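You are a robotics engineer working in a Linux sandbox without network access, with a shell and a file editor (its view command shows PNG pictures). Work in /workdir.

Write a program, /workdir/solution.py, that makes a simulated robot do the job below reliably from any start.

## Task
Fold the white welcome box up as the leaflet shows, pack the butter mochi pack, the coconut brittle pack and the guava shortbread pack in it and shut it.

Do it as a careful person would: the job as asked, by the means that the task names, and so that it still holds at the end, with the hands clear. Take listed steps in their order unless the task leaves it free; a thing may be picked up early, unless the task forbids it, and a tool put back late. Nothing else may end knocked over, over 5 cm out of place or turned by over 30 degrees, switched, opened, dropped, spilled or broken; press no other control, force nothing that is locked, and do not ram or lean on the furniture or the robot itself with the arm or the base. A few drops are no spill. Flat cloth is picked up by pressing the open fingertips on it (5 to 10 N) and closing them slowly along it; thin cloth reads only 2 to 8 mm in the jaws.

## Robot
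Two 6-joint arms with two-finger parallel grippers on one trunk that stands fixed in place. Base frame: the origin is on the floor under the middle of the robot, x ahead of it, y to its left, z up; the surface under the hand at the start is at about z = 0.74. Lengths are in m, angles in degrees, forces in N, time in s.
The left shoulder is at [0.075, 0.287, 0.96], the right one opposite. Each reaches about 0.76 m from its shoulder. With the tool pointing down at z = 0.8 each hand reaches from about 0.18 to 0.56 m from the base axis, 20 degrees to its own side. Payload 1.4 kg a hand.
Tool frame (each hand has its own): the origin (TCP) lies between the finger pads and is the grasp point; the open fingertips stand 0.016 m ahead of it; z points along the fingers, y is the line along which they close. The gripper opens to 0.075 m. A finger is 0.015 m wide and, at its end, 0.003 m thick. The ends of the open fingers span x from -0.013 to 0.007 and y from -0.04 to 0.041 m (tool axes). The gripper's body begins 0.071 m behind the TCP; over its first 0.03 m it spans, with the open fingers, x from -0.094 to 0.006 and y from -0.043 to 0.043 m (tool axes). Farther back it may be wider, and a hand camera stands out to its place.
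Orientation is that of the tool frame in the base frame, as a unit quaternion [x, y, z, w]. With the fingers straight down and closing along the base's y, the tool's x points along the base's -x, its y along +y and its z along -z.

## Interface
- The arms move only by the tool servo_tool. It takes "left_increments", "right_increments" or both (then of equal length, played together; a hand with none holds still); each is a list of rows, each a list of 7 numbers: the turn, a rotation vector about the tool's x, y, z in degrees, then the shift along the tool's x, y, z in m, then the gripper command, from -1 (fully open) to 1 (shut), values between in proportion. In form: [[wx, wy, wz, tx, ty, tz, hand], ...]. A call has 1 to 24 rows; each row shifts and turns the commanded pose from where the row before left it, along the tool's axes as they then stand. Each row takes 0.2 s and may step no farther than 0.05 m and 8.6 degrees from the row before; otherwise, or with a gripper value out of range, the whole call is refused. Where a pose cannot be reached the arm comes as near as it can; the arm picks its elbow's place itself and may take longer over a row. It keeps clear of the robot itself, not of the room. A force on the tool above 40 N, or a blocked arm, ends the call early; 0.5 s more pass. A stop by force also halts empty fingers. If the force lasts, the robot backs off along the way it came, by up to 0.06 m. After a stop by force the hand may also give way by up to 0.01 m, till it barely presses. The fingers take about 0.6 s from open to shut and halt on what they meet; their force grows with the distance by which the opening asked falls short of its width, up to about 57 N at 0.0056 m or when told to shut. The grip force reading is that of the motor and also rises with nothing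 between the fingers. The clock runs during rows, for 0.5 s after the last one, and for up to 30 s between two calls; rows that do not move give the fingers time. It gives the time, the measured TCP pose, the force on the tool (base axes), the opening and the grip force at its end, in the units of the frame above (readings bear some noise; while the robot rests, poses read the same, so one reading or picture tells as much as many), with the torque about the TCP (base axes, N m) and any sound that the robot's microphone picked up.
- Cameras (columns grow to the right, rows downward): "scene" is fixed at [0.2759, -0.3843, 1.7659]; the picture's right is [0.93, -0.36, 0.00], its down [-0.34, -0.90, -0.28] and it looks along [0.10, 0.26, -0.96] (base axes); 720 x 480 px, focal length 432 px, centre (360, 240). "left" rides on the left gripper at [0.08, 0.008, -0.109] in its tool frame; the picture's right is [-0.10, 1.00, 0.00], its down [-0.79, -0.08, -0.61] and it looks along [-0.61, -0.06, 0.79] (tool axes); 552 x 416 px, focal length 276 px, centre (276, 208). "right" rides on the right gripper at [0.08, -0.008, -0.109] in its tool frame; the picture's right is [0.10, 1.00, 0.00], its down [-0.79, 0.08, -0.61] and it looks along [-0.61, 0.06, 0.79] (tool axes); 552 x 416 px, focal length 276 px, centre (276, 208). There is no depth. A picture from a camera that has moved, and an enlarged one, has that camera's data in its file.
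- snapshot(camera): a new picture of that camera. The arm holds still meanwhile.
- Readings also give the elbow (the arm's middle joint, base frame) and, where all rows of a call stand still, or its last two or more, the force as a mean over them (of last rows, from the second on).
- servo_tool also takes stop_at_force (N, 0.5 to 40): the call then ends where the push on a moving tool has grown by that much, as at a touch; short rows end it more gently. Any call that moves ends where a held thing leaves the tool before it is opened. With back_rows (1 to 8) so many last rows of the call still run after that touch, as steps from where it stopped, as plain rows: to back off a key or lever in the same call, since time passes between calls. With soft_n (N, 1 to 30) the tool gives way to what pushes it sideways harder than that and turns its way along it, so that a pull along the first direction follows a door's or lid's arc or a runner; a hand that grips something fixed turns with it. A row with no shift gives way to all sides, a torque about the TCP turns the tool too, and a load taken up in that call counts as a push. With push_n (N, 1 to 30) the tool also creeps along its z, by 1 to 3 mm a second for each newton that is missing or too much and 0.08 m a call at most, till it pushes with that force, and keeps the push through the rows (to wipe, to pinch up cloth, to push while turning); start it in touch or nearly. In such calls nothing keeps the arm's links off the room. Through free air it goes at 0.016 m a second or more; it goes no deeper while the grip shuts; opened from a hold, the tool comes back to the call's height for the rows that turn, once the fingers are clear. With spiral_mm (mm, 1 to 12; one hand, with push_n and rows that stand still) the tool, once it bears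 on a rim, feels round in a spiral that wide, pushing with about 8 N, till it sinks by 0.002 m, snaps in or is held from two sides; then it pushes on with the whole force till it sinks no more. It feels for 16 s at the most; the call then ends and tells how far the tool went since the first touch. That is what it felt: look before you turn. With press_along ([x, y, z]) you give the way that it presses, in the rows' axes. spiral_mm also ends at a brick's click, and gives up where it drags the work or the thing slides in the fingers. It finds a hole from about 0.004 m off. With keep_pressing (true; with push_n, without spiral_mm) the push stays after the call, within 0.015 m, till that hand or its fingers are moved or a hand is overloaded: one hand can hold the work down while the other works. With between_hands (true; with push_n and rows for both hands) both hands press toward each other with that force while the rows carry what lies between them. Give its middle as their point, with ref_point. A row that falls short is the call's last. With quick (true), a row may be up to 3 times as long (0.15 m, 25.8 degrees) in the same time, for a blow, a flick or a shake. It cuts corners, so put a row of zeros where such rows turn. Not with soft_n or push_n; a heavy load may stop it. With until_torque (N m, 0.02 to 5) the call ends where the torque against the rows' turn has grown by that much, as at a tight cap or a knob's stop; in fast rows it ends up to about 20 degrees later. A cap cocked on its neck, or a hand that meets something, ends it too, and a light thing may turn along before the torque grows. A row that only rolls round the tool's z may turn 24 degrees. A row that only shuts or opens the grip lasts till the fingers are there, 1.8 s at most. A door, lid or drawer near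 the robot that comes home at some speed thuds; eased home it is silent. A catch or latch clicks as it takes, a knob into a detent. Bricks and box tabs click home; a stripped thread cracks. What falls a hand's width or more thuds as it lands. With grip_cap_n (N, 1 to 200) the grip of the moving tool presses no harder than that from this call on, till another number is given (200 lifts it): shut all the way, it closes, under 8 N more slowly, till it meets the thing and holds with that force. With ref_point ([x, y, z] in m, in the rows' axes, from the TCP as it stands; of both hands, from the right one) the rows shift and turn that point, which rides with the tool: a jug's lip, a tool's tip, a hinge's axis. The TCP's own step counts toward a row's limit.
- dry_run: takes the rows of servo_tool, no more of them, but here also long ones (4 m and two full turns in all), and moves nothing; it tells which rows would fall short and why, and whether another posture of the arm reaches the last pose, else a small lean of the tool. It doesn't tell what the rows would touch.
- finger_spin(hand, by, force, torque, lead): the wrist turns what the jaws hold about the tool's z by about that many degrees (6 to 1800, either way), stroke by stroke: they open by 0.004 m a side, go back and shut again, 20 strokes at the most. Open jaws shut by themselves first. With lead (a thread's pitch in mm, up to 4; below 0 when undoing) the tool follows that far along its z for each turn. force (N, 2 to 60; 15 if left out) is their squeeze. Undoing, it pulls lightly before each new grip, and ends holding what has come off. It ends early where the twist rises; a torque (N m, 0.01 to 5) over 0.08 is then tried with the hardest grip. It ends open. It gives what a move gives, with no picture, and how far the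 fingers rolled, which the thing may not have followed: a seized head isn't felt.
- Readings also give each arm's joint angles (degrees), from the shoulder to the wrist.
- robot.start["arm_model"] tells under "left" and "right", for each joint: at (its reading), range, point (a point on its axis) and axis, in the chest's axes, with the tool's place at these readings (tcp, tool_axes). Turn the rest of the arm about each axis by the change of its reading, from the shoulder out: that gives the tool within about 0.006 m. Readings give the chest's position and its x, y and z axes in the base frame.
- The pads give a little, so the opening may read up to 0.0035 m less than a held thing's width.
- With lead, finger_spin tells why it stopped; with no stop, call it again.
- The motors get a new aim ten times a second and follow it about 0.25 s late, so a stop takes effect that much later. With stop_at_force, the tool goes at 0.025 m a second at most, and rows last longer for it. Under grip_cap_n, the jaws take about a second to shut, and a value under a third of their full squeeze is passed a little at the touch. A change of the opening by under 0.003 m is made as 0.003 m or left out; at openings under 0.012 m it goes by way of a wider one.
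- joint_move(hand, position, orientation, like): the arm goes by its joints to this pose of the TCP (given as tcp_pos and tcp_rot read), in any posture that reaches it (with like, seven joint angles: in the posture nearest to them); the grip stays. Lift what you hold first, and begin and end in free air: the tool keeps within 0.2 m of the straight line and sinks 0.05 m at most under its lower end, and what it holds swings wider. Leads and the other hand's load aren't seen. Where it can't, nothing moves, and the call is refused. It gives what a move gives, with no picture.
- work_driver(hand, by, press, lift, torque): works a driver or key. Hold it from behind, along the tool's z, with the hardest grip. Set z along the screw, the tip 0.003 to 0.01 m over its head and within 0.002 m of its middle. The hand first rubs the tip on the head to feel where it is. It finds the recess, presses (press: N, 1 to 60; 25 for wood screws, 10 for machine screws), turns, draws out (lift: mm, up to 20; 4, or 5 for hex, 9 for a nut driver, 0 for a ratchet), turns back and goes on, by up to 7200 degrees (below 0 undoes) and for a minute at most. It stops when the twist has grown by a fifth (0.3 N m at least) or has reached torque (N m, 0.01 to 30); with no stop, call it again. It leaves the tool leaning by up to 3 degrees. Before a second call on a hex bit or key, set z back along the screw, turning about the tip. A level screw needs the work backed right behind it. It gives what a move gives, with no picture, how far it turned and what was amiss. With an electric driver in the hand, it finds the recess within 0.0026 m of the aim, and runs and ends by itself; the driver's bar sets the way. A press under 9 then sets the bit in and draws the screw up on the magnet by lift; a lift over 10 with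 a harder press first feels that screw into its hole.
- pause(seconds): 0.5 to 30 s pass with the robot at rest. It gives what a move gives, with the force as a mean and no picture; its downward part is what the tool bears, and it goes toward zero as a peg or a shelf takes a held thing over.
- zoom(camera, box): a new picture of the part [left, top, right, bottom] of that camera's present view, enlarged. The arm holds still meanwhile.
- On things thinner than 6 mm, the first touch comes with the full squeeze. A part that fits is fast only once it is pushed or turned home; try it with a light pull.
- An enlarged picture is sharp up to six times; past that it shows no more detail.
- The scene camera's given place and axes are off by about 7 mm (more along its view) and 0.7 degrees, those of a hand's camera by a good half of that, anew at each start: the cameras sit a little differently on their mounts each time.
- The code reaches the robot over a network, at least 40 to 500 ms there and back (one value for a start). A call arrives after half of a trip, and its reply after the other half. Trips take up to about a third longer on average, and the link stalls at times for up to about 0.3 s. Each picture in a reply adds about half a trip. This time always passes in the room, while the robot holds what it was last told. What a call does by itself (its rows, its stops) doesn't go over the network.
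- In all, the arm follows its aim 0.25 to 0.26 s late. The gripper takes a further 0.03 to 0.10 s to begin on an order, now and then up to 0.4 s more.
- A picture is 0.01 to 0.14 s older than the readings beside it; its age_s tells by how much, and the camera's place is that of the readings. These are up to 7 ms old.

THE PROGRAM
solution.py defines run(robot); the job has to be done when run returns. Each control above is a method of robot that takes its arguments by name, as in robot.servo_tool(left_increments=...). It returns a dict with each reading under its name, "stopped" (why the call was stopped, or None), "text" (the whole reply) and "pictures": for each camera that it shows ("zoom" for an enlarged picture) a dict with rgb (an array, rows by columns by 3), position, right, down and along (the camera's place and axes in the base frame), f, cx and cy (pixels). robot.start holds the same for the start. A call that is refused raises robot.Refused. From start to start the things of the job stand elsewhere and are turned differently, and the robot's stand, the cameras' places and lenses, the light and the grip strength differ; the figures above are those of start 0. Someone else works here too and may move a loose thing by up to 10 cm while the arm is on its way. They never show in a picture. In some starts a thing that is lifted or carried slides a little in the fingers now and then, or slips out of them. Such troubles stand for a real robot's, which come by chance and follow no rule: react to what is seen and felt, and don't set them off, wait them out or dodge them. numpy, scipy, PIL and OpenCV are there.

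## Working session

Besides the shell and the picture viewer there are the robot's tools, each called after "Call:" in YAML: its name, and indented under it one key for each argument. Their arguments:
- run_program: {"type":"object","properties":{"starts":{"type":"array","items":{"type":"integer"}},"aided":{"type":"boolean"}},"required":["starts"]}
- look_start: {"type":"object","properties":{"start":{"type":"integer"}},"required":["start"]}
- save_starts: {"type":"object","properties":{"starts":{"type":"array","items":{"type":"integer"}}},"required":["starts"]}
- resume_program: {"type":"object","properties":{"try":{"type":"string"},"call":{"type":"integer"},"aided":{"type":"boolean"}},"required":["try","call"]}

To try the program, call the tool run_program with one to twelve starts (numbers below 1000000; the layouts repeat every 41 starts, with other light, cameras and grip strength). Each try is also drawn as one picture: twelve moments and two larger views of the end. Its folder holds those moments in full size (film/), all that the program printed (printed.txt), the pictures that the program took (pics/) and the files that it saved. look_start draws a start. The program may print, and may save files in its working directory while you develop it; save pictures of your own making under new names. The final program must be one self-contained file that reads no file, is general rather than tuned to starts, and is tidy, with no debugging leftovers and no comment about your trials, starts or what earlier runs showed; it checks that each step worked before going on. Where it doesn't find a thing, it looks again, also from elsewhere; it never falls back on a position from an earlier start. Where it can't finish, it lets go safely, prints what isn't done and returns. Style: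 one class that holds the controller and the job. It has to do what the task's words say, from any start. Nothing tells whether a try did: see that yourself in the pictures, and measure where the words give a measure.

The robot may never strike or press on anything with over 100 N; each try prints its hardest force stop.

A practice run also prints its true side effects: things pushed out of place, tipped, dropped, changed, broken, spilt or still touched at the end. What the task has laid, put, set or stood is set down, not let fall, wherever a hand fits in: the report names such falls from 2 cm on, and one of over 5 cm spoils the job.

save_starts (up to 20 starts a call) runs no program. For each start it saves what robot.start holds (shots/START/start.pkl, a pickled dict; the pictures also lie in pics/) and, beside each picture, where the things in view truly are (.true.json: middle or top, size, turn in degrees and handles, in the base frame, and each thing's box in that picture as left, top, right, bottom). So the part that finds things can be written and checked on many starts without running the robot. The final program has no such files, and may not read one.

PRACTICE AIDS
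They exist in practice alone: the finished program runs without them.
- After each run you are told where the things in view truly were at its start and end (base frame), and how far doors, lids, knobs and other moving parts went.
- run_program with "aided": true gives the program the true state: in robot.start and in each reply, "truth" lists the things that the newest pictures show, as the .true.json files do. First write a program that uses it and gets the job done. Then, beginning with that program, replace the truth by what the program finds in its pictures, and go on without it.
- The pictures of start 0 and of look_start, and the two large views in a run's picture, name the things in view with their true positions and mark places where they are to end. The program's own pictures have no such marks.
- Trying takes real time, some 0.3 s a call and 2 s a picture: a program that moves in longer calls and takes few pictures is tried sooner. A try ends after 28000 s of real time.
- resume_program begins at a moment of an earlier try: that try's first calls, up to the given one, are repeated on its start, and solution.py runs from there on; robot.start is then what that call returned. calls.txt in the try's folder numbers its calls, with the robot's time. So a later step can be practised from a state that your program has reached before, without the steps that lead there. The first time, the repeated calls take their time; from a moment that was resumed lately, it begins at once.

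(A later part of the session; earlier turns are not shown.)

Call:
run_program:
  starts: [7,8,14,16,1,12]
  aided: true

```text
start 7: the program ran to its end; ended at 456 s after 259 calls; force stops 0; side effects: none; picture: runs/095_start7/film.png
truly, at the start (base frame, m): white welcome box middle [0.433, -0.182, 0.741], turned -157.0 degrees; butter mochi pack middle [0.389, 0.157, 0.751], turned 85.0 degrees; white welcome box inside top [0.433, -0.183, 0.743], turned -157.0 degrees; coconut brittle pack middle [0.534, 0.199, 0.749], turned -95.0 degrees; guava shortbread pack middle [0.563, 0.099, 0.75], turned 105.0 degrees; white welcome box right front ear middle [0.285, -0.116, 0.741], turned to -0.0 degrees (shut 90.0, open 0.0); white welcome box front wall middle [0.388, -0.075, 0.741], turned to -0.0 degrees (shut 90.0, open 0.0); white welcome box wall top middle [0.377, -0.05, 0.741], turned to -0.0 degrees (shut 90.0, open 0.0); white welcome box right side middle [0.331, -0.225, 0.741], turned to 0.0 degrees (shut 90.0, open 0.0); white welcome box inner wall middle [0.367, -0.025, 0.741], turned to 0.0 degrees (shut 90.0, open 0.0); white welcome box left front ear middle [0.489, -0.03, 0.741], turned to -0.0 degrees (shut 90.0, open 0.0); white welcome box right back ear middle [0.376, -0.331, 0.741], turned to 0.0 degrees (shut 90.0, open 0.0); white welcome box left side middle [0.535, -0.139, 0.741], turned to 0.0 degrees (shut 90.0, open 0.0); white welcome box back wall middle [0.478, -0.288, 0.741], turned to -0.0 degrees (shut 90.0, open 0.0); white welcome box left back ear middle [0.579, -0.245, 0.741], turned to 0.0 degrees (shut 90.0, open 0.0); white welcome box right lid wing middle [0.429, -0.432, 0.741], turned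 to 0.0 degrees (shut 90.0, open 0.0)
truly, at the end (base frame, m): white welcome box middle [0.454, -0.068, 0.742], turned -167.0 degrees; butter mochi pack middle [0.389, 0.157, 0.751], turned 85.0 degrees; white welcome box inside top [0.454, -0.07, 0.743], turned -167.0 degrees; coconut brittle pack middle [0.534, 0.199, 0.749], turned -95.0 degrees; guava shortbread pack middle [0.597, 0.125, 0.75], turned 100.0 degrees; white welcome box lid middle [0.505, -0.288, 0.741], turned to 0.0 degrees (shut 90.0, open 0.0); white welcome box left lid wing middle [0.604, -0.269, 0.745], turned to 10.1 degrees (shut 90.0, open 0.0); white welcome box lid flap middle [0.529, -0.39, 0.749], turned to 22.8 degrees (shut 90.0, open 0.0); white welcome box right lid wing middle [0.408, -0.315, 0.742], turned to 0.1 degrees (shut 90.0, open 0.0); white welcome box back wall middle [0.48, -0.181, 0.742], turned to -0.0 degrees (shut 90.0, open 0.0); white welcome box left back ear middle [0.586, -0.155, 0.75], turned to 0.0 degrees (shut 90.0, open 0.0); bamboo torch leaflet middle [0.758, -0.397, 0.873], turned 90.0 degrees; white welcome box right back ear middle [0.373, -0.206, 0.742], turned to 0.1 degrees (shut 90.0, open 0.0); white welcome box left side middle [0.56, -0.043, 0.75], turned to 19.6 degrees (shut 90.0, open 0.0); red syrup bottle middle [0.56, -0.615, 0.803], turned -94.0 degrees; white welcome box right side middle [0.346, -0.093, 0.742], turned to 0.1 degrees (shut 90.0, open 0.0)
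truly, parts that move: white welcome box right front ear turns from 90 (shut) to 0 (open) degrees: -0 at the start, -0 to 0.1 on the way, 0.1 at the end; white welcome box front wall turns from 90 (shut) to 0 (open) degrees: -0 at the start, -0 to 0.1 on the way, 0 at the end; white welcome box wall top turns from 90 (shut) to 0 (open) degrees: -0 at the start, -0 to -0 on the way, 0 at the end; white welcome box right side turns from 90 (shut) to 0 (open) degrees: 0 at the start, 0 to 1.6 on the way, 0.1 at the end; white welcome box inner wall turns from 90 (shut) to 0 (open) degrees: 0 at the start, 0 to 0 on the way, -0 at the end; white welcome box left front ear turns from 90 (shut) to 0 (open) degrees: -0 at the start, -0 to 1.5 on the way, 1.3 at the end; white welcome box right back ear turns from 90 (shut) to 0 (open) degrees: 0 at the start, 0 to 0.1 on the way, 0.1 at the end; white welcome box left side turns from 90 (shut) to 0 (open) degrees: 0 at the start, 0 to 19.7 on the way, 19.6 at the end
find_blank@4 calibrate@42 place@43 wing@259
 [259] t456 [0.454, -0.068] -167.0  llw=10 ls=20 lf=23

start 8: the program ran to its end; ended at 523 s after 291 calls; force stops 2, the hardest at 40 N; side effects: wb mochi on the floor; picture: runs/095_start8/film.png
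truly, at the start (base frame, m): white welcome box middle [0.493, -0.238, 0.741], turned 167.0 degrees; butter mochi pack middle [0.378, 0.078, 0.751], turned -99.0 degrees; white welcome box inside top [0.493, -0.24, 0.743], turned 167.0 degrees; coconut brittle pack middle [0.573, 0.08, 0.749], turned 113.0 degrees; guava shortbread pack middle [0.356, -0.004, 0.75], turned -105.0 degrees; white welcome box right side middle [0.385, -0.212, 0.741], turned to 0.0 degrees (shut 90.0, open 0.0); white welcome box right back ear middle [0.359, -0.324, 0.741], turned to 0.0 degrees (shut 90.0, open 0.0); white welcome box right front ear middle [0.413, -0.098, 0.741], turned to -0.0 degrees (shut 90.0, open 0.0); white welcome box back wall middle [0.466, -0.351, 0.741], turned to -0.0 degrees (shut 90.0, open 0.0); white welcome box front wall middle [0.52, -0.125, 0.741], turned to -0.0 degrees (shut 90.0, open 0.0); white welcome box right lid wing middle [0.342, -0.438, 0.741], turned to 0.0 degrees (shut 90.0, open 0.0); white welcome box wall top middle [0.526, -0.099, 0.741], turned to -0.0 degrees (shut 90.0, open 0.0); white welcome box inner wall middle [0.533, -0.073, 0.741], turned to 0.0 degrees (shut 90.0, open 0.0); white welcome box lid middle [0.44, -0.458, 0.741], turned to 0.0 degrees (shut 90.0, open 0.0); white welcome box left side middle [0.601, -0.264, 0.741], turned to 0.0 degrees (shut 90.0, open 0.0); white welcome box left back ear middle [0.574, -0.376, 0.741], turned to 0.0 degrees (shut 90.0, open 0.0)
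truly, at the end (base frame, m): white welcome box middle [0.445, -0.117, 0.742], turned -176.0 degrees; butter mochi pack middle [0.326, 0.318, 0.011], turned -65.0 degrees; white welcome box inside top [0.445, -0.118, 0.743], turned -176.0 degrees; coconut brittle pack middle [0.575, 0.081, 0.749], turned 112.0 degrees; guava shortbread pack middle [0.353, 0.097, 0.75], turned -90.0 degrees; white welcome box lid middle [0.459, -0.342, 0.741], turned to 0.0 degrees (shut 90.0, open 0.0); white welcome box left lid wing middle [0.559, -0.34, 0.748], turned to 19.5 degrees (shut 90.0, open 0.0); white welcome box lid flap middle [0.465, -0.447, 0.749], turned to 23.8 degrees (shut 90.0, open 0.0); white welcome box right lid wing middle [0.359, -0.352, 0.746], turned to 12.5 degrees (shut 90.0, open 0.0); white welcome box back wall middle [0.452, -0.232, 0.742], turned to -0.0 degrees (shut 90.0, open 0.0); white welcome box left back ear middle [0.562, -0.225, 0.744], turned to -0.0 degrees (shut 90.0, open 0.0); white welcome box right back ear middle [0.342, -0.238, 0.742], turned to 0.1 degrees (shut 90.0, open 0.0); bamboo torch leaflet middle [0.756, -0.496, 0.873], turned 90.0 degrees; white welcome box left side middle [0.555, -0.11, 0.744], turned to 5.1 degrees (shut 90.0, open 0.0); white welcome box right side middle [0.334, -0.123, 0.742], turned to 0.1 degrees (shut 90.0, open 0.0); red syrup bottle middle [0.56, -0.715, 0.803], turned -94.0 degrees
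truly, parts that move: white welcome box right side turns from 90 (shut) to 0 (open) degrees: 0 at the start, 0 to 1.8 on the way, 0.1 at the end; white welcome box right back ear turns from 90 (shut) to 0 (open) degrees: 0 at the start, 0 to 0.1 on the way, 0.1 at the end; white welcome box right front ear turns from 90 (shut) to 0 (open) degrees: -0 at the start, -0 to 0.1 on the way, 0.1 at the end; white welcome box back wall turns from 90 (shut) to 0 (open) degrees: -0 at the start, -0.1 to -0 on the way, -0 at the end; white welcome box front wall turns from 90 (shut) to 0 (open) degrees: -0 at the start, -0 to 0.4 on the way, 0 at the end; white welcome box right lid wing turns from 90 (shut) to 0 (open) degrees: 0 at the start, 0 to 33.6 on the way, 12.5 at the end; white welcome box wall top turns from 90 (shut) to 0 (open) degrees: -0 at the start, -0 to 0.4 on the way, 0.4 at the end; white welcome box inner wall turns from 90 (shut) to 0 (open) degrees: 0 at the start, 0 to 0.3 on the way, 0.3 at the end
find_blank@4 calibrate@35 place@36 wing@291
 [291] t523 [0.445, -0.117] -176.0  llw=20 ls=5 lf=24 rlw=12

start 14: the program ran to its end; ended at 470 s after 326 calls; force stops 4, the hardest at 44 N; side effects: none; picture: runs/095_start14/film.png
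truly, at the start (base frame, m): white welcome box middle [0.492, -0.24, 0.741], turned 152.0 degrees; butter mochi pack middle [0.403, 0.119, 0.751], turned -93.0 degrees; white welcome box inside top [0.491, -0.241, 0.743], turned 152.0 degrees; coconut brittle pack middle [0.598, 0.014, 0.749], turned -116.0 degrees; guava shortbread pack middle [0.443, 0.018, 0.75], turned 117.0 degrees; white welcome box right side middle [0.395, -0.187, 0.741], turned to 0.0 degrees (shut 90.0, open 0.0); white welcome box right back ear middle [0.34, -0.288, 0.741], turned to 0.0 degrees (shut 90.0, open 0.0); white welcome box back wall middle [0.437, -0.341, 0.741], turned to -0.0 degrees (shut 90.0, open 0.0); white welcome box right front ear middle [0.451, -0.084, 0.741], turned to -0.0 degrees (shut 90.0, open 0.0); white welcome box right lid wing middle [0.295, -0.394, 0.741], turned to 0.0 degrees (shut 90.0, open 0.0); white welcome box front wall middle [0.547, -0.138, 0.741], turned to -0.0 degrees (shut 90.0, open 0.0); white welcome box lid middle [0.385, -0.439, 0.741], turned to 0.0 degrees (shut 90.0, open 0.0); white welcome box wall top middle [0.56, -0.114, 0.741], turned to -0.0 degrees (shut 90.0, open 0.0); white welcome box left side middle [0.59, -0.292, 0.741], turned to 0.0 degrees (shut 90.0, open 0.0); white welcome box inner wall middle [0.573, -0.09, 0.741], turned to 0.0 degrees (shut 90.0, open 0.0); white welcome box left back ear middle [0.535, -0.393, 0.741], turned to 0.0 degrees (shut 90.0, open 0.0)
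truly, at the end (base frame, m): white welcome box middle [0.352, -0.113, 0.742], turned 176.0 degrees; butter mochi pack middle [0.405, 0.15, 0.751], turned -99.0 degrees; white welcome box inside top [0.352, -0.115, 0.743], turned 176.0 degrees; coconut brittle pack middle [0.605, 0.019, 0.749], turned -124.0 degrees; guava shortbread pack middle [0.439, 0.101, 0.75], turned 81.0 degrees; white welcome box left lid wing middle [0.433, -0.35, 0.748], turned to 21.5 degrees (shut 90.0, open 0.0); white welcome box lid middle [0.334, -0.339, 0.741], turned to 0.0 degrees (shut 90.0, open 0.0); white welcome box lid flap middle [0.326, -0.443, 0.749], turned to 22.9 degrees (shut 90.0, open 0.0); white welcome box right lid wing middle [0.234, -0.334, 0.741], turned to 0.0 degrees (shut 90.0, open 0.0); white welcome box back wall middle [0.343, -0.229, 0.742], turned to 0.0 degrees (shut 90.0, open 0.0); white welcome box left back ear middle [0.452, -0.236, 0.749], turned to -1.4 degrees (shut 90.0, open 0.0); white welcome box right back ear middle [0.233, -0.22, 0.742], turned to 0.1 degrees (shut 90.0, open 0.0); white welcome box left side middle [0.461, -0.122, 0.75], turned to 20.2 degrees (shut 90.0, open 0.0); white welcome box right side middle [0.241, -0.105, 0.742], turned to 0.2 degrees (shut 90.0, open 0.0); red syrup bottle middle [0.61, -0.665, 0.803], turned -94.0 degrees; white welcome box front wall middle [0.361, 0.002, 0.742], turned to -0.1 degrees (shut 90.0, open 0.0)
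truly, parts that move: white welcome box right side turns from 90 (shut) to 0 (open) degrees: 0 at the start, 0 to 1.7 on the way, 0.2 at the end; white welcome box right back ear turns from 90 (shut) to 0 (open) degrees: 0 at the start, 0 to 0.1 on the way, 0.1 at the end; white welcome box back wall turns from 90 (shut) to 0 (open) degrees: -0 at the start, -0.2 to -0 on the way, 0 at the end; white welcome box right front ear turns from 90 (shut) to 0 (open) degrees: -0 at the start, -0 to 0.1 on the way, 0.1 at the end; white welcome box right lid wing turns from 90 (shut) to 0 (open) degrees: 0 at the start, 0 to 0 on the way, 0 at the end; white welcome box front wall turns from 90 (shut) to 0 (open) degrees: -0 at the start, -0.1 to 0.2 on the way, -0.1 at the end; white welcome box lid turns from 90 (shut) to 0 (open) degrees: 0 at the start, 0 to 0.1 on the way, 0 at the end; white welcome box wall top turns from 90 (shut) to 0 (open) degrees: -0 at the start, -0 to 0.2 on the way, 0.2 at the end
find_blank@4 calibrate@34 place@35 wing@326
 [326] t470 [0.352, -0.113] 176.0  llw=22 ls=20 lf=23

start 16: the program ran to its end; ended at 505 s after 263 calls; force stops 0; side effects: none; picture: runs/095_start16/film.png
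truly, at the start (base frame, m): white welcome box middle [0.419, -0.211, 0.741], turned 161.0 degrees; butter mochi pack middle [0.37, 0.08, 0.751], turned 145.0 degrees; white welcome box inside top [0.418, -0.213, 0.743], turned 161.0 degrees; coconut brittle pack middle [0.505, 0.145, 0.749], turned -81.0 degrees; guava shortbread pack middle [0.532, 0.058, 0.75], turned -108.0 degrees; white welcome box right side middle [0.315, -0.174, 0.741], turned to 0.0 degrees (shut 90.0, open 0.0); white welcome box right front ear middle [0.354, -0.063, 0.741], turned to -0.0 degrees (shut 90.0, open 0.0); white welcome box right back ear middle [0.276, -0.283, 0.741], turned to 0.0 degrees (shut 90.0, open 0.0); white welcome box back wall middle [0.38, -0.32, 0.741], turned to -0.0 degrees (shut 90.0, open 0.0); white welcome box inner wall middle [0.476, -0.051, 0.741], turned to 0.0 degrees (shut 90.0, open 0.0); white welcome box front wall middle [0.458, -0.102, 0.741], turned to -0.0 degrees (shut 90.0, open 0.0); white welcome box wall top middle [0.467, -0.076, 0.741], turned to -0.0 degrees (shut 90.0, open 0.0); white welcome box right lid wing middle [0.248, -0.394, 0.741], turned to 0.0 degrees (shut 90.0, open 0.0); white welcome box left side middle [0.523, -0.248, 0.741], turned to 0.0 degrees (shut 90.0, open 0.0); white welcome box lid middle [0.344, -0.424, 0.741], turned to 0.0 degrees (shut 90.0, open 0.0); white welcome box left back ear middle [0.485, -0.356, 0.741], turned to 0.0 degrees (shut 90.0, open 0.0)
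truly, at the end (base frame, m): white welcome box middle [0.472, -0.095, 0.742], turned 173.0 degrees; butter mochi pack middle [0.352, 0.122, 0.751], turned 136.0 degrees; white welcome box inside top [0.472, -0.097, 0.743], turned 173.0 degrees; coconut brittle pack middle [0.505, 0.161, 0.749], turned -89.0 degrees; guava shortbread pack middle [0.551, 0.113, 0.75], turned -96.0 degrees; white welcome box lid middle [0.443, -0.319, 0.741], turned to 0.0 degrees (shut 90.0, open 0.0); white welcome box left lid wing middle [0.543, -0.336, 0.744], turned to 7.1 degrees (shut 90.0, open 0.0); white welcome box lid flap middle [0.43, -0.423, 0.749], turned to 21.9 degrees (shut 90.0, open 0.0); white welcome box right lid wing middle [0.343, -0.31, 0.742], turned to 0.1 degrees (shut 90.0, open 0.0); white welcome box back wall middle [0.457, -0.21, 0.742], turned to -0.0 degrees (shut 90.0, open 0.0); white welcome box left back ear middle [0.566, -0.223, 0.749], turned to 0.0 degrees (shut 90.0, open 0.0); white welcome box right back ear middle [0.348, -0.195, 0.742], turned to 0.0 degrees (shut 90.0, open 0.0); bamboo torch leaflet middle [0.756, -0.446, 0.873], turned 90.0 degrees; white welcome box left side middle [0.581, -0.109, 0.749], turned to 18.3 degrees (shut 90.0, open 0.0); red syrup bottle middle [0.56, -0.665, 0.803], turned -94.0 degrees; white welcome box right side middle [0.362, -0.081, 0.742], turned to 0.4 degrees (shut 90.0, open 0.0)
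truly, parts that move: white welcome box right side turns from 90 (shut) to 0 (open) degrees: 0 at the start, 0 to 2.2 on the way, 0.4 at the end; white welcome box right front ear turns from 90 (shut) to 0 (open) degrees: -0 at the start, -0 to 0.8 on the way, 0.7 at the end; white welcome box right back ear turns from 90 (shut) to 0 (open) degrees: 0 at the start, 0 to 0 on the way, 0 at the end; white welcome box back wall turns from 90 (shut) to 0 (open) degrees: -0 at the start, -0.1 to 0.1 on the way, -0 at the end; white welcome box inner wall turns from 90 (shut) to 0 (open) degrees: 0 at the start, 0 to 0.2 on the way, 0.2 at the end; white welcome box front wall turns from 90 (shut) to 0 (open) degrees: -0 at the start, -0 to 0.4 on the way, -0 at the end; white welcome box wall top turns from 90 (shut) to 0 (open) degrees: -0 at the start, -0 to 0.2 on the way, 0.2 at the end; white welcome box right lid wing turns from 90 (shut) to 0 (open) degrees: 0 at the start, 0 to 2 on the way, 0.1 at the end
find_blank@4 calibrate@41 place@42 wing@263
 [263] t505 [0.472, -0.095] 173.0  llw=7 ls=18 lf=22

start 1: the program ran to its end; ended at 417 s after 247 calls; force stops 0; side effects: none; picture: runs/095_start1/film.png
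truly, at the start (base frame, m): white welcome box middle [0.462, -0.087, 0.741], turned 145.0 degrees; butter mochi pack middle [0.425, 0.216, 0.751], turned -94.0 degrees; white welcome box inside top [0.461, -0.088, 0.743], turned 145.0 degrees; coconut brittle pack middle [0.582, 0.191, 0.749], turned 171.0 degrees; guava shortbread pack middle [0.419, 0.141, 0.75], turned -91.0 degrees; white welcome box right front ear middle [0.438, 0.073, 0.741], turned to -0.0 degrees (shut 90.0, open 0.0); white welcome box right back ear middle [0.306, -0.119, 0.741], turned to 0.0 degrees (shut 90.0, open 0.0); white welcome box right side middle [0.371, -0.024, 0.741], turned to 0.0 degrees (shut 90.0, open 0.0); white welcome box right lid wing middle [0.249, -0.218, 0.741], turned to 0.0 degrees (shut 90.0, open 0.0); white welcome box back wall middle [0.397, -0.182, 0.741], turned to -0.0 degrees (shut 90.0, open 0.0); white welcome box wall top middle [0.544, 0.031, 0.741], turned to -0.0 degrees (shut 90.0, open 0.0); white welcome box inner wall middle [0.559, 0.053, 0.741], turned to 0.0 degrees (shut 90.0, open 0.0); white welcome box front wall middle [0.528, 0.008, 0.741], turned to -0.0 degrees (shut 90.0, open 0.0); white welcome box lid middle [0.334, -0.273, 0.741], turned to 0.0 degrees (shut 90.0, open 0.0); white welcome box left back ear middle [0.488, -0.245, 0.741], turned to 0.0 degrees (shut 90.0, open 0.0); white welcome box lid flap middle [0.274, -0.36, 0.741], turned to 0.0 degrees (shut 90.0, open 0.0)
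truly, at the end (base frame, m): white welcome box middle [0.457, -0.036, 0.742], turned 160.0 degrees; butter mochi pack middle [0.426, 0.234, 0.751], turned -84.0 degrees; white welcome box inside top [0.456, -0.038, 0.743], turned 160.0 degrees; coconut brittle pack middle [0.582, 0.191, 0.749], turned 171.0 degrees; guava shortbread pack middle [0.416, 0.19, 0.75], turned -84.0 degrees; white welcome box left lid wing middle [0.471, -0.286, 0.748], turned to 21.8 degrees (shut 90.0, open 0.0); white welcome box lid middle [0.378, -0.248, 0.741], turned to 0.1 degrees (shut 90.0, open 0.0); white welcome box lid flap middle [0.342, -0.347, 0.748], turned to 20.6 degrees (shut 90.0, open 0.0); white welcome box right lid wing middle [0.284, -0.217, 0.747], turned to 18.1 degrees (shut 90.0, open 0.0); white welcome box back wall middle [0.417, -0.145, 0.742], turned to -0.1 degrees (shut 90.0, open 0.0); white welcome box left back ear middle [0.519, -0.182, 0.75], turned to 0.1 degrees (shut 90.0, open 0.0); white welcome box right back ear middle [0.314, -0.106, 0.747], turned to 0.0 degrees (shut 90.0, open 0.0); white welcome box left side middle [0.559, -0.074, 0.75], turned to 21.3 degrees (shut 90.0, open 0.0); white welcome box right side middle [0.353, 0.002, 0.747], turned to 13.4 degrees (shut 90.0, open 0.0); red syrup bottle middle [0.56, -0.565, 0.803], turned -94.0 degrees; bamboo torch leaflet middle [0.756, -0.346, 0.873], turned 90.0 degrees
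truly, parts that move: white welcome box right front ear turns from 90 (shut) to 0 (open) degrees: -0 at the start, -0 to -0 on the way, 0 at the end; white welcome box right back ear turns from 90 (shut) to 0 (open) degrees: 0 at the start, 0 to 0 on the way, 0 at the end; white welcome box right side turns from 90 (shut) to 0 (open) degrees: 0 at the start, 0 to 13.4 on the way, 13.4 at the end; white welcome box right lid wing turns from 90 (shut) to 0 (open) degrees: 0 at the start, 0 to 37.6 on the way, 18.1 at the end; white welcome box back wall turns from 90 (shut) to 0 (open) degrees: -0 at the start, -0.1 to 0.1 on the way, -0.1 at the end; white welcome box wall top turns from 90 (shut) to 0 (open) degrees: -0 at the start, -0 to 0.2 on the way, 0.2 at the end; white welcome box inner wall turns from 90 (shut) to 0 (open) degrees: 0 at the start, 0 to 0.2 on the way, 0.2 at the end; white welcome box front wall turns from 90 (shut) to 0 (open) degrees: -0 at the start, -0 to 0.2 on the way, 0 at the end
find_blank@4 calibrate@37 place@38 wing@247
 [247] t417 [0.457, -0.036] 160.0  llw=22 ls=21 lf=21 rlw=18 rs=13

start 12: the program ran to its end; ended at 437 s after 295 calls; force stops 1, the hardest at 40 N; side effects: none; picture: runs/095_start12/film.png
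truly, at the start (base frame, m): white welcome box middle [0.466, -0.237, 0.741], turned 180.0 degrees; butter mochi pack middle [0.315, -0.006, 0.751], turned 147.0 degrees; white welcome box inside top [0.466, -0.239, 0.743], turned 180.0 degrees; coconut brittle pack middle [0.523, 0.09, 0.749], turned -98.0 degrees; guava shortbread pack middle [0.493, 0.006, 0.75], turned 94.0 degrees; white welcome box right side middle [0.355, -0.237, 0.741], turned to 0.0 degrees (shut 90.0, open 0.0); white welcome box right front ear middle [0.356, -0.12, 0.741], turned to -0.0 degrees (shut 90.0, open 0.0); white welcome box right back ear middle [0.355, -0.352, 0.741], turned to 0.0 degrees (shut 90.0, open 0.0); white welcome box front wall middle [0.466, -0.122, 0.741], turned to -0.0 degrees (shut 90.0, open 0.0); white welcome box wall top middle [0.466, -0.094, 0.741], turned to -0.0 degrees (shut 90.0, open 0.0); white welcome box back wall middle [0.465, -0.353, 0.741], turned to -0.0 degrees (shut 90.0, open 0.0); white welcome box inner wall middle [0.466, -0.067, 0.741], turned to 0.0 degrees (shut 90.0, open 0.0); white welcome box right lid wing middle [0.364, -0.467, 0.741], turned to 0.0 degrees (shut 90.0, open 0.0); white welcome box left side middle [0.576, -0.238, 0.741], turned to 0.0 degrees (shut 90.0, open 0.0); white welcome box left front ear middle [0.577, -0.12, 0.741], turned to -0.0 degrees (shut 90.0, open 0.0); white welcome box lid middle [0.465, -0.464, 0.741], turned to 0.0 degrees (shut 90.0, open 0.0)
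truly, at the end (base frame, m): white welcome box middle [0.458, -0.117, 0.742], turned 176.0 degrees; butter mochi pack middle [0.278, 0.048, 0.751], turned 136.0 degrees; white welcome box inside top [0.458, -0.119, 0.743], turned 176.0 degrees; coconut brittle pack middle [0.54, 0.136, 0.749], turned -103.0 degrees; guava shortbread pack middle [0.527, 0.097, 0.75], turned 77.0 degrees; white welcome box lid middle [0.443, -0.343, 0.741], turned to 0.0 degrees (shut 90.0, open 0.0); white welcome box left lid wing middle [0.543, -0.353, 0.747], turned to 15.6 degrees (shut 90.0, open 0.0); white welcome box lid flap middle [0.436, -0.447, 0.749], turned to 23.9 degrees (shut 90.0, open 0.0); white welcome box right lid wing middle [0.342, -0.339, 0.743], turned to 4.4 degrees (shut 90.0, open 0.0); white welcome box back wall middle [0.451, -0.233, 0.741], turned to -0.0 degrees (shut 90.0, open 0.0); white welcome box left back ear middle [0.56, -0.24, 0.745], turned to 0.0 degrees (shut 90.0, open 0.0); white welcome box right back ear middle [0.34, -0.225, 0.743], turned to 0.0 degrees (shut 90.0, open 0.0); bamboo torch leaflet middle [0.706, -0.496, 0.873], turned 90.0 degrees; white welcome box left side middle [0.568, -0.125, 0.746], turned to 9.5 degrees (shut 90.0, open 0.0); white welcome box right side middle [0.348, -0.11, 0.743], turned to 2.4 degrees (shut 90.0, open 0.0); red syrup bottle middle [0.51, -0.715, 0.803], turned -94.0 degrees
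truly, parts that move: white welcome box right side turns from 90 (shut) to 0 (open) degrees: 0 at the start, 0 to 2.4 on the way, 2.4 at the end; white welcome box right front ear turns from 90 (shut) to 0 (open) degrees: -0 at the start, -0 to 1.1 on the way, 0.4 at the end; white welcome box right back ear turns from 90 (shut) to 0 (open) degrees: 0 at the start, 0 to 0 on the way, 0 at the end; white welcome box front wall turns from 90 (shut) to 0 (open) degrees: -0 at the start, -0 to 0.5 on the way, -0 at the end; white welcome box wall top turns from 90 (shut) to 0 (open) degrees: -0 at the start, -0 to 0.6 on the way, 0.6 at the end; white welcome box back wall turns from 90 (shut) to 0 (open) degrees: -0 at the start, -0.1 to -0 on the way, -0 at the end; white welcome box inner wall turns from 90 (shut) to 0 (open) degrees: 0 at the start, 0 to 0.5 on the way, 0.5 at the end; white welcome box right lid wing turns from 90 (shut) to 0 (open) degrees: 0 at the start, 0 to 4.4 on the way, 4.4 at the end
find_blank@4 calibrate@39 place@40 wing@295
 [295] t437 [0.458, -0.117] 176.0  llw=16 ls=10 lf=24 rlw=4 rs=2
```

```bash
cd /workdir/runs; for s in 7 8 14 16 1 12; do echo "--- $s"; sed -n '/== place/,$p' 095_start$s/log.txt | grep ease | sed -E 's/^.*;   ([a-z ]+ \()/\1/; s/ L[lr][0-9]+\([^;]*;//g; s/ease [0-9.]+ //' | cut -c1-260; done
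```

```text
--- 7
right side (0, 1) up 5.9; -4:0/w70/F21 -4:0/w70/F25 {p10 d5.8} -4:0/w60/F25 -4:0/w51/F25 -4:0/w44/F26 -4:1/w44/F25 -4:2/w44/F27 99:0/w34/F13<10,2,-2>  M rs=0+2;
left side (0, 1) up 0.3; -2:0/w71/F26 -2:0/w71/F24 {p17 d3.7} -2:0/w61/F25<2,0,0> -2:1/w61/F25 -2:2/w60/F23 99:20/w45/F20<-2,-1,0>  M ls=20-2;
lid flap (0, 1) up 1.7; -3:0/w62/F24 -3:0/w62/F23 {p14 d3.4} -3:0/w54/F25<0,-3,0> -3:0/w53/F25 -2:0/w53/F24 99:44/w35/F17<-2,6,0>  M lf=23+5;
left lid wing (0, 1) up -0.4; -3:0/w62/F24 -3:0/w62/F25 {p14 d3.8} -3:0/w53/F25 -3:2/w52/F25 -2:3/w52/F25 99:10/w34/F20  M llw=10+2;
right lid wing (0, 1) up 6.8; -5:0/w61/F23 -5:0/w61/F22 {p12 d6.3} -5:0/w51/F24 -5:0/w42/F25 -5:0/w37/F27 -5:1/w37/F28 -4:2/w37/F26 99:0/w24/F16<12,6,2>  M rlw=0+2;
--- 8
right side (0, -1) up 7.6; -4:0/w70/F20 -4:0/w70/F23 {?} -4:0/w59/F21 -4:0/w50/F26 -4:1/w46/F25 -4:1/w46/F26 -4:2/w46/F24 99:0/w34/F20<13,-2,0> <2,-1,-1> M rs=0+0;
left side (0, 1) up 10.8; -2:0/w71/F26 -2:0/w71/F25 {p13 d3.5} -2:0/w62/F24 -2:1/w62/F23 -2:2/w62/F24 99:5/w45/F16<-11,-2,1> <-4,-2,0> M ls=5-1;
lid flap (0, 1) up 9.7; -3:0/w62/F26 -3:0/w62/F24 {p16 d2.9} -3:0/w55/F26<1,-3,0> -3:0/w55/F24 -2:1/w55/F24 99:43/w38/F16<-1,10,0> <0,2,0> M lf=24+2;
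left lid wing (0, 1) up 3.7; -3:0/w63/F28 -3:0/w63/F27 {p12 d2.9} -3:0/w54/F26<2,0,0> -3:1/w53/F24 -2:2/w53/F26 99:20/w35/F16<-6,0,0> <2,0,0> M llw=20+0;
right lid wing (0, 1) up 12.8; -5:0/w62/F19 -5:0/w62/F25 {p10 d6.2} -5:0/w51/F24 -5:0/w43/F26 -5:0/w36/F21 -5:0/w36/F27 -4:1/w36/F24  >>281 heard: thud
--- 14
right side (0, -1) up 9.1; -4:0/w70/F25 -4:0/w70/F24 {?} -4:0/w60/F22 -4:0/w52/F24 -4:0/w47/F24 -4:1/w47/F24 -4:2/w47/F24 99:0/w36/F14<17,-8,0>  M rs=0+2;
left side (0, 1) up 12.2; -2:0/w71/F25 -2:0/w71/F25 {p16 d3.7} -2:0/w62/F25 -2:1/w61/F24 -2:2/w61/F25 99:21/w44/F22<-3,1,0> <-4,-1,0> M ls=21-1;
lid flap (0, 1) up 8.9; -3:0/w62/F23 -3:0/w62/F24 {p15 d3.0} -3:0/w54/F24<-1,-2,0> -3:0/w54/F24 -2:1/w54/F26 99:41/w36/F14<2,12,0>  M lf=23+3;
left lid wing (0, 1) up 9.4; -3:0/w62/F23 -3:0/w62/F22 {p12 d3.5} -3:0/w52/F24 -3:2/w52/F22 -2:2/w52/F23  >>238 stopped in row 9 (right hand): the held thing left the tool
right lid wing (0, -1) up 7.9; -5:0/w62/F6<-15,-1,-3> -5:0/w62/F3<-7,-4,-2> {?} -5:0/w54/F3<-6,-1,-2> -5:0/w45/F2<-3,0,0> -5:0/w36/F1<-2,0,0> -5:0/w26/F3<-3,1,0> -5:0/w17/F3<-3,0,0> -5:0/w6/F2<-3,0,1> -5:0/w0/F2<-3,1,0> -5:0/w0/F2<-3,0,0> 99:0/w0/F12<-11,8,7> 
--- 16
right side (0, -1) up 7.3; -4:0/w70/F26 -4:0/w70/F25 {p14 d4.9} -4:0/w60/F22 -4:0/w53/F22 -4:1/w48/F24 -4:1/w48/F24 -4:2/w48/F25 99:0/w37/F13<10,-3,-2>  M rs=0+2;
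left side (0, 1) up 1.0; -2:0/w71/F24 -2:0/w71/F25 {p17 d3.7} -2:0/w61/F24<2,0,0> -2:1/w60/F25 -2:1/w60/F25 -2:2/w60/F24 99:18/w42/F22  M ls=18-0;
lid flap (0, 1) up 2.7; -3:0/w62/F21 -3:0/w62/F25 {p14 d2.6} -3:0/w54/F23<-1,-3,0> -3:0/w51/F23 -3:0/w51/F24 -2:1/w51/F24 99:44/w36/F18<2,7,0>  M lf=22+0;
left lid wing (0, 1) up 2.1; -3:0/w62/F22 -3:0/w62/F23 {p14 d3.4} -3:0/w53/F26 -3:2/w52/F24 -2:2/w52/F24 99:7/w34/F20 <4,-2,1> M llw=7-1;
right lid wing (0, -1) up 9.7; -5:0/w62/F15 -5:0/w62/F26 {p14 d4.4} -5:0/w51/F25 -5:0/w42/F25 -5:1/w38/F25 -5:1/w38/F24 -4:2/w38/F24 99:0/w25/F16<27,-1,0>  M rlw=0-0;
--- 1
right side (0, -1) up 3.8; -4:0/w70/F23 -4:0/w70/F22 {?} -4:0/w61/F24 -4:0/w52/F25<-2,2,1> -4:0/w51/F25 -4:1/w51/F24 99:13/w39/F16<3,-3,-1> <2,-1,0> M rs=13-1;
left side (0, 1) up -0.3; -2:0/w70/F24 -2:0/w70/F23 {p18 d3.8} -2:0/w62/F24<2,-1,-1> -2:1/w61/F24 -2:1/w61/F25 -2:1/w61/F24 99:21/w43/F19<-4,2,1>  M ls=21+1;
lid flap (0, 1) up 2.1; -3:0/w62/F24 -3:0/w62/F23 {p13 d3.2} -3:0/w55/F26<-1,-3,0> -3:1/w52/F25 -3:2/w52/F26 -2:3/w52/F24 99:41/w35/F12<5,13,0>  M lf=21+1;
left lid wing (0, 1) up 1.2; -3:0/w62/F21 -3:0/w62/F24 {p13 d3.4} -3:0/w54/F24<3,-1,1> -3:1/w53/F25 -3:1/w53/F25 -2:2/w53/F24 99:22/w34/F16<-2,2,-1>  M llw=22+0;
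right lid wing (0, -1) up 1.6; -5:0/w62/F18 -5:0/w62/F23 {p11 d6.0} -5:0/w53/F22 -5:2/w51/F26 -5:2/w51/F26 -4:3/w51/F26 99:35/w36/F16<5,1,1>  M rlw=18+2;
--- 12
right side (0, -1) up 5.4; -4:0/w71/F20 -4:0/w71/F24 {p16 d7.0} -4:0/w60/F26 -4:0/w51/F22 -4:-0/w45/F25 -4:1/w45/F27 -4:2/w45/F25 99:2/w34/F19<7,-1,0>  M rs=2+2;
left side (0, 1) up 0.7; -2:0/w71/F29 -2:0/w71/F26 {p15 d3.4} -2:0/w63/F27 -2:1/w59/F25 -2:2/w59/F25 -2:3/w59/F26 99:10/w44/F14<-8,0,0>  M ls=10-2;
lid flap (0, 1) up 9.2; -3:0/w62/F24 -3:0/w62/F24 {p17 d2.6} -3:0/w55/F24<0,-3,0> -3:0/w55/F24 -2:1/w55/F25 99:42/w37/F16<1,11,0> <0,3,0> M lf=24+2;
left lid wing (0, -1) up 2.6; -3:0/w62/F28 -3:0/w62/F28 {p13 d3.7} -3:0/w54/F25 -3:1/w53/F25 -3:2/w53/F26 -2:2/w53/F24 99:16/w36/F14<-2,2,0>  M llw=16+0;
right lid wing (0, 1) up 9.2; -5:0/w62/F15 -5:0/w62/F26 {p13 d6.9} -5:0/w51/F25 -5:0/w42/F25 -5:0/w35/F24 -5:1/w35/F24 -4:2/w35/F26 99:3/w23/F23<15,1,1>  M rlw=4+2;
```

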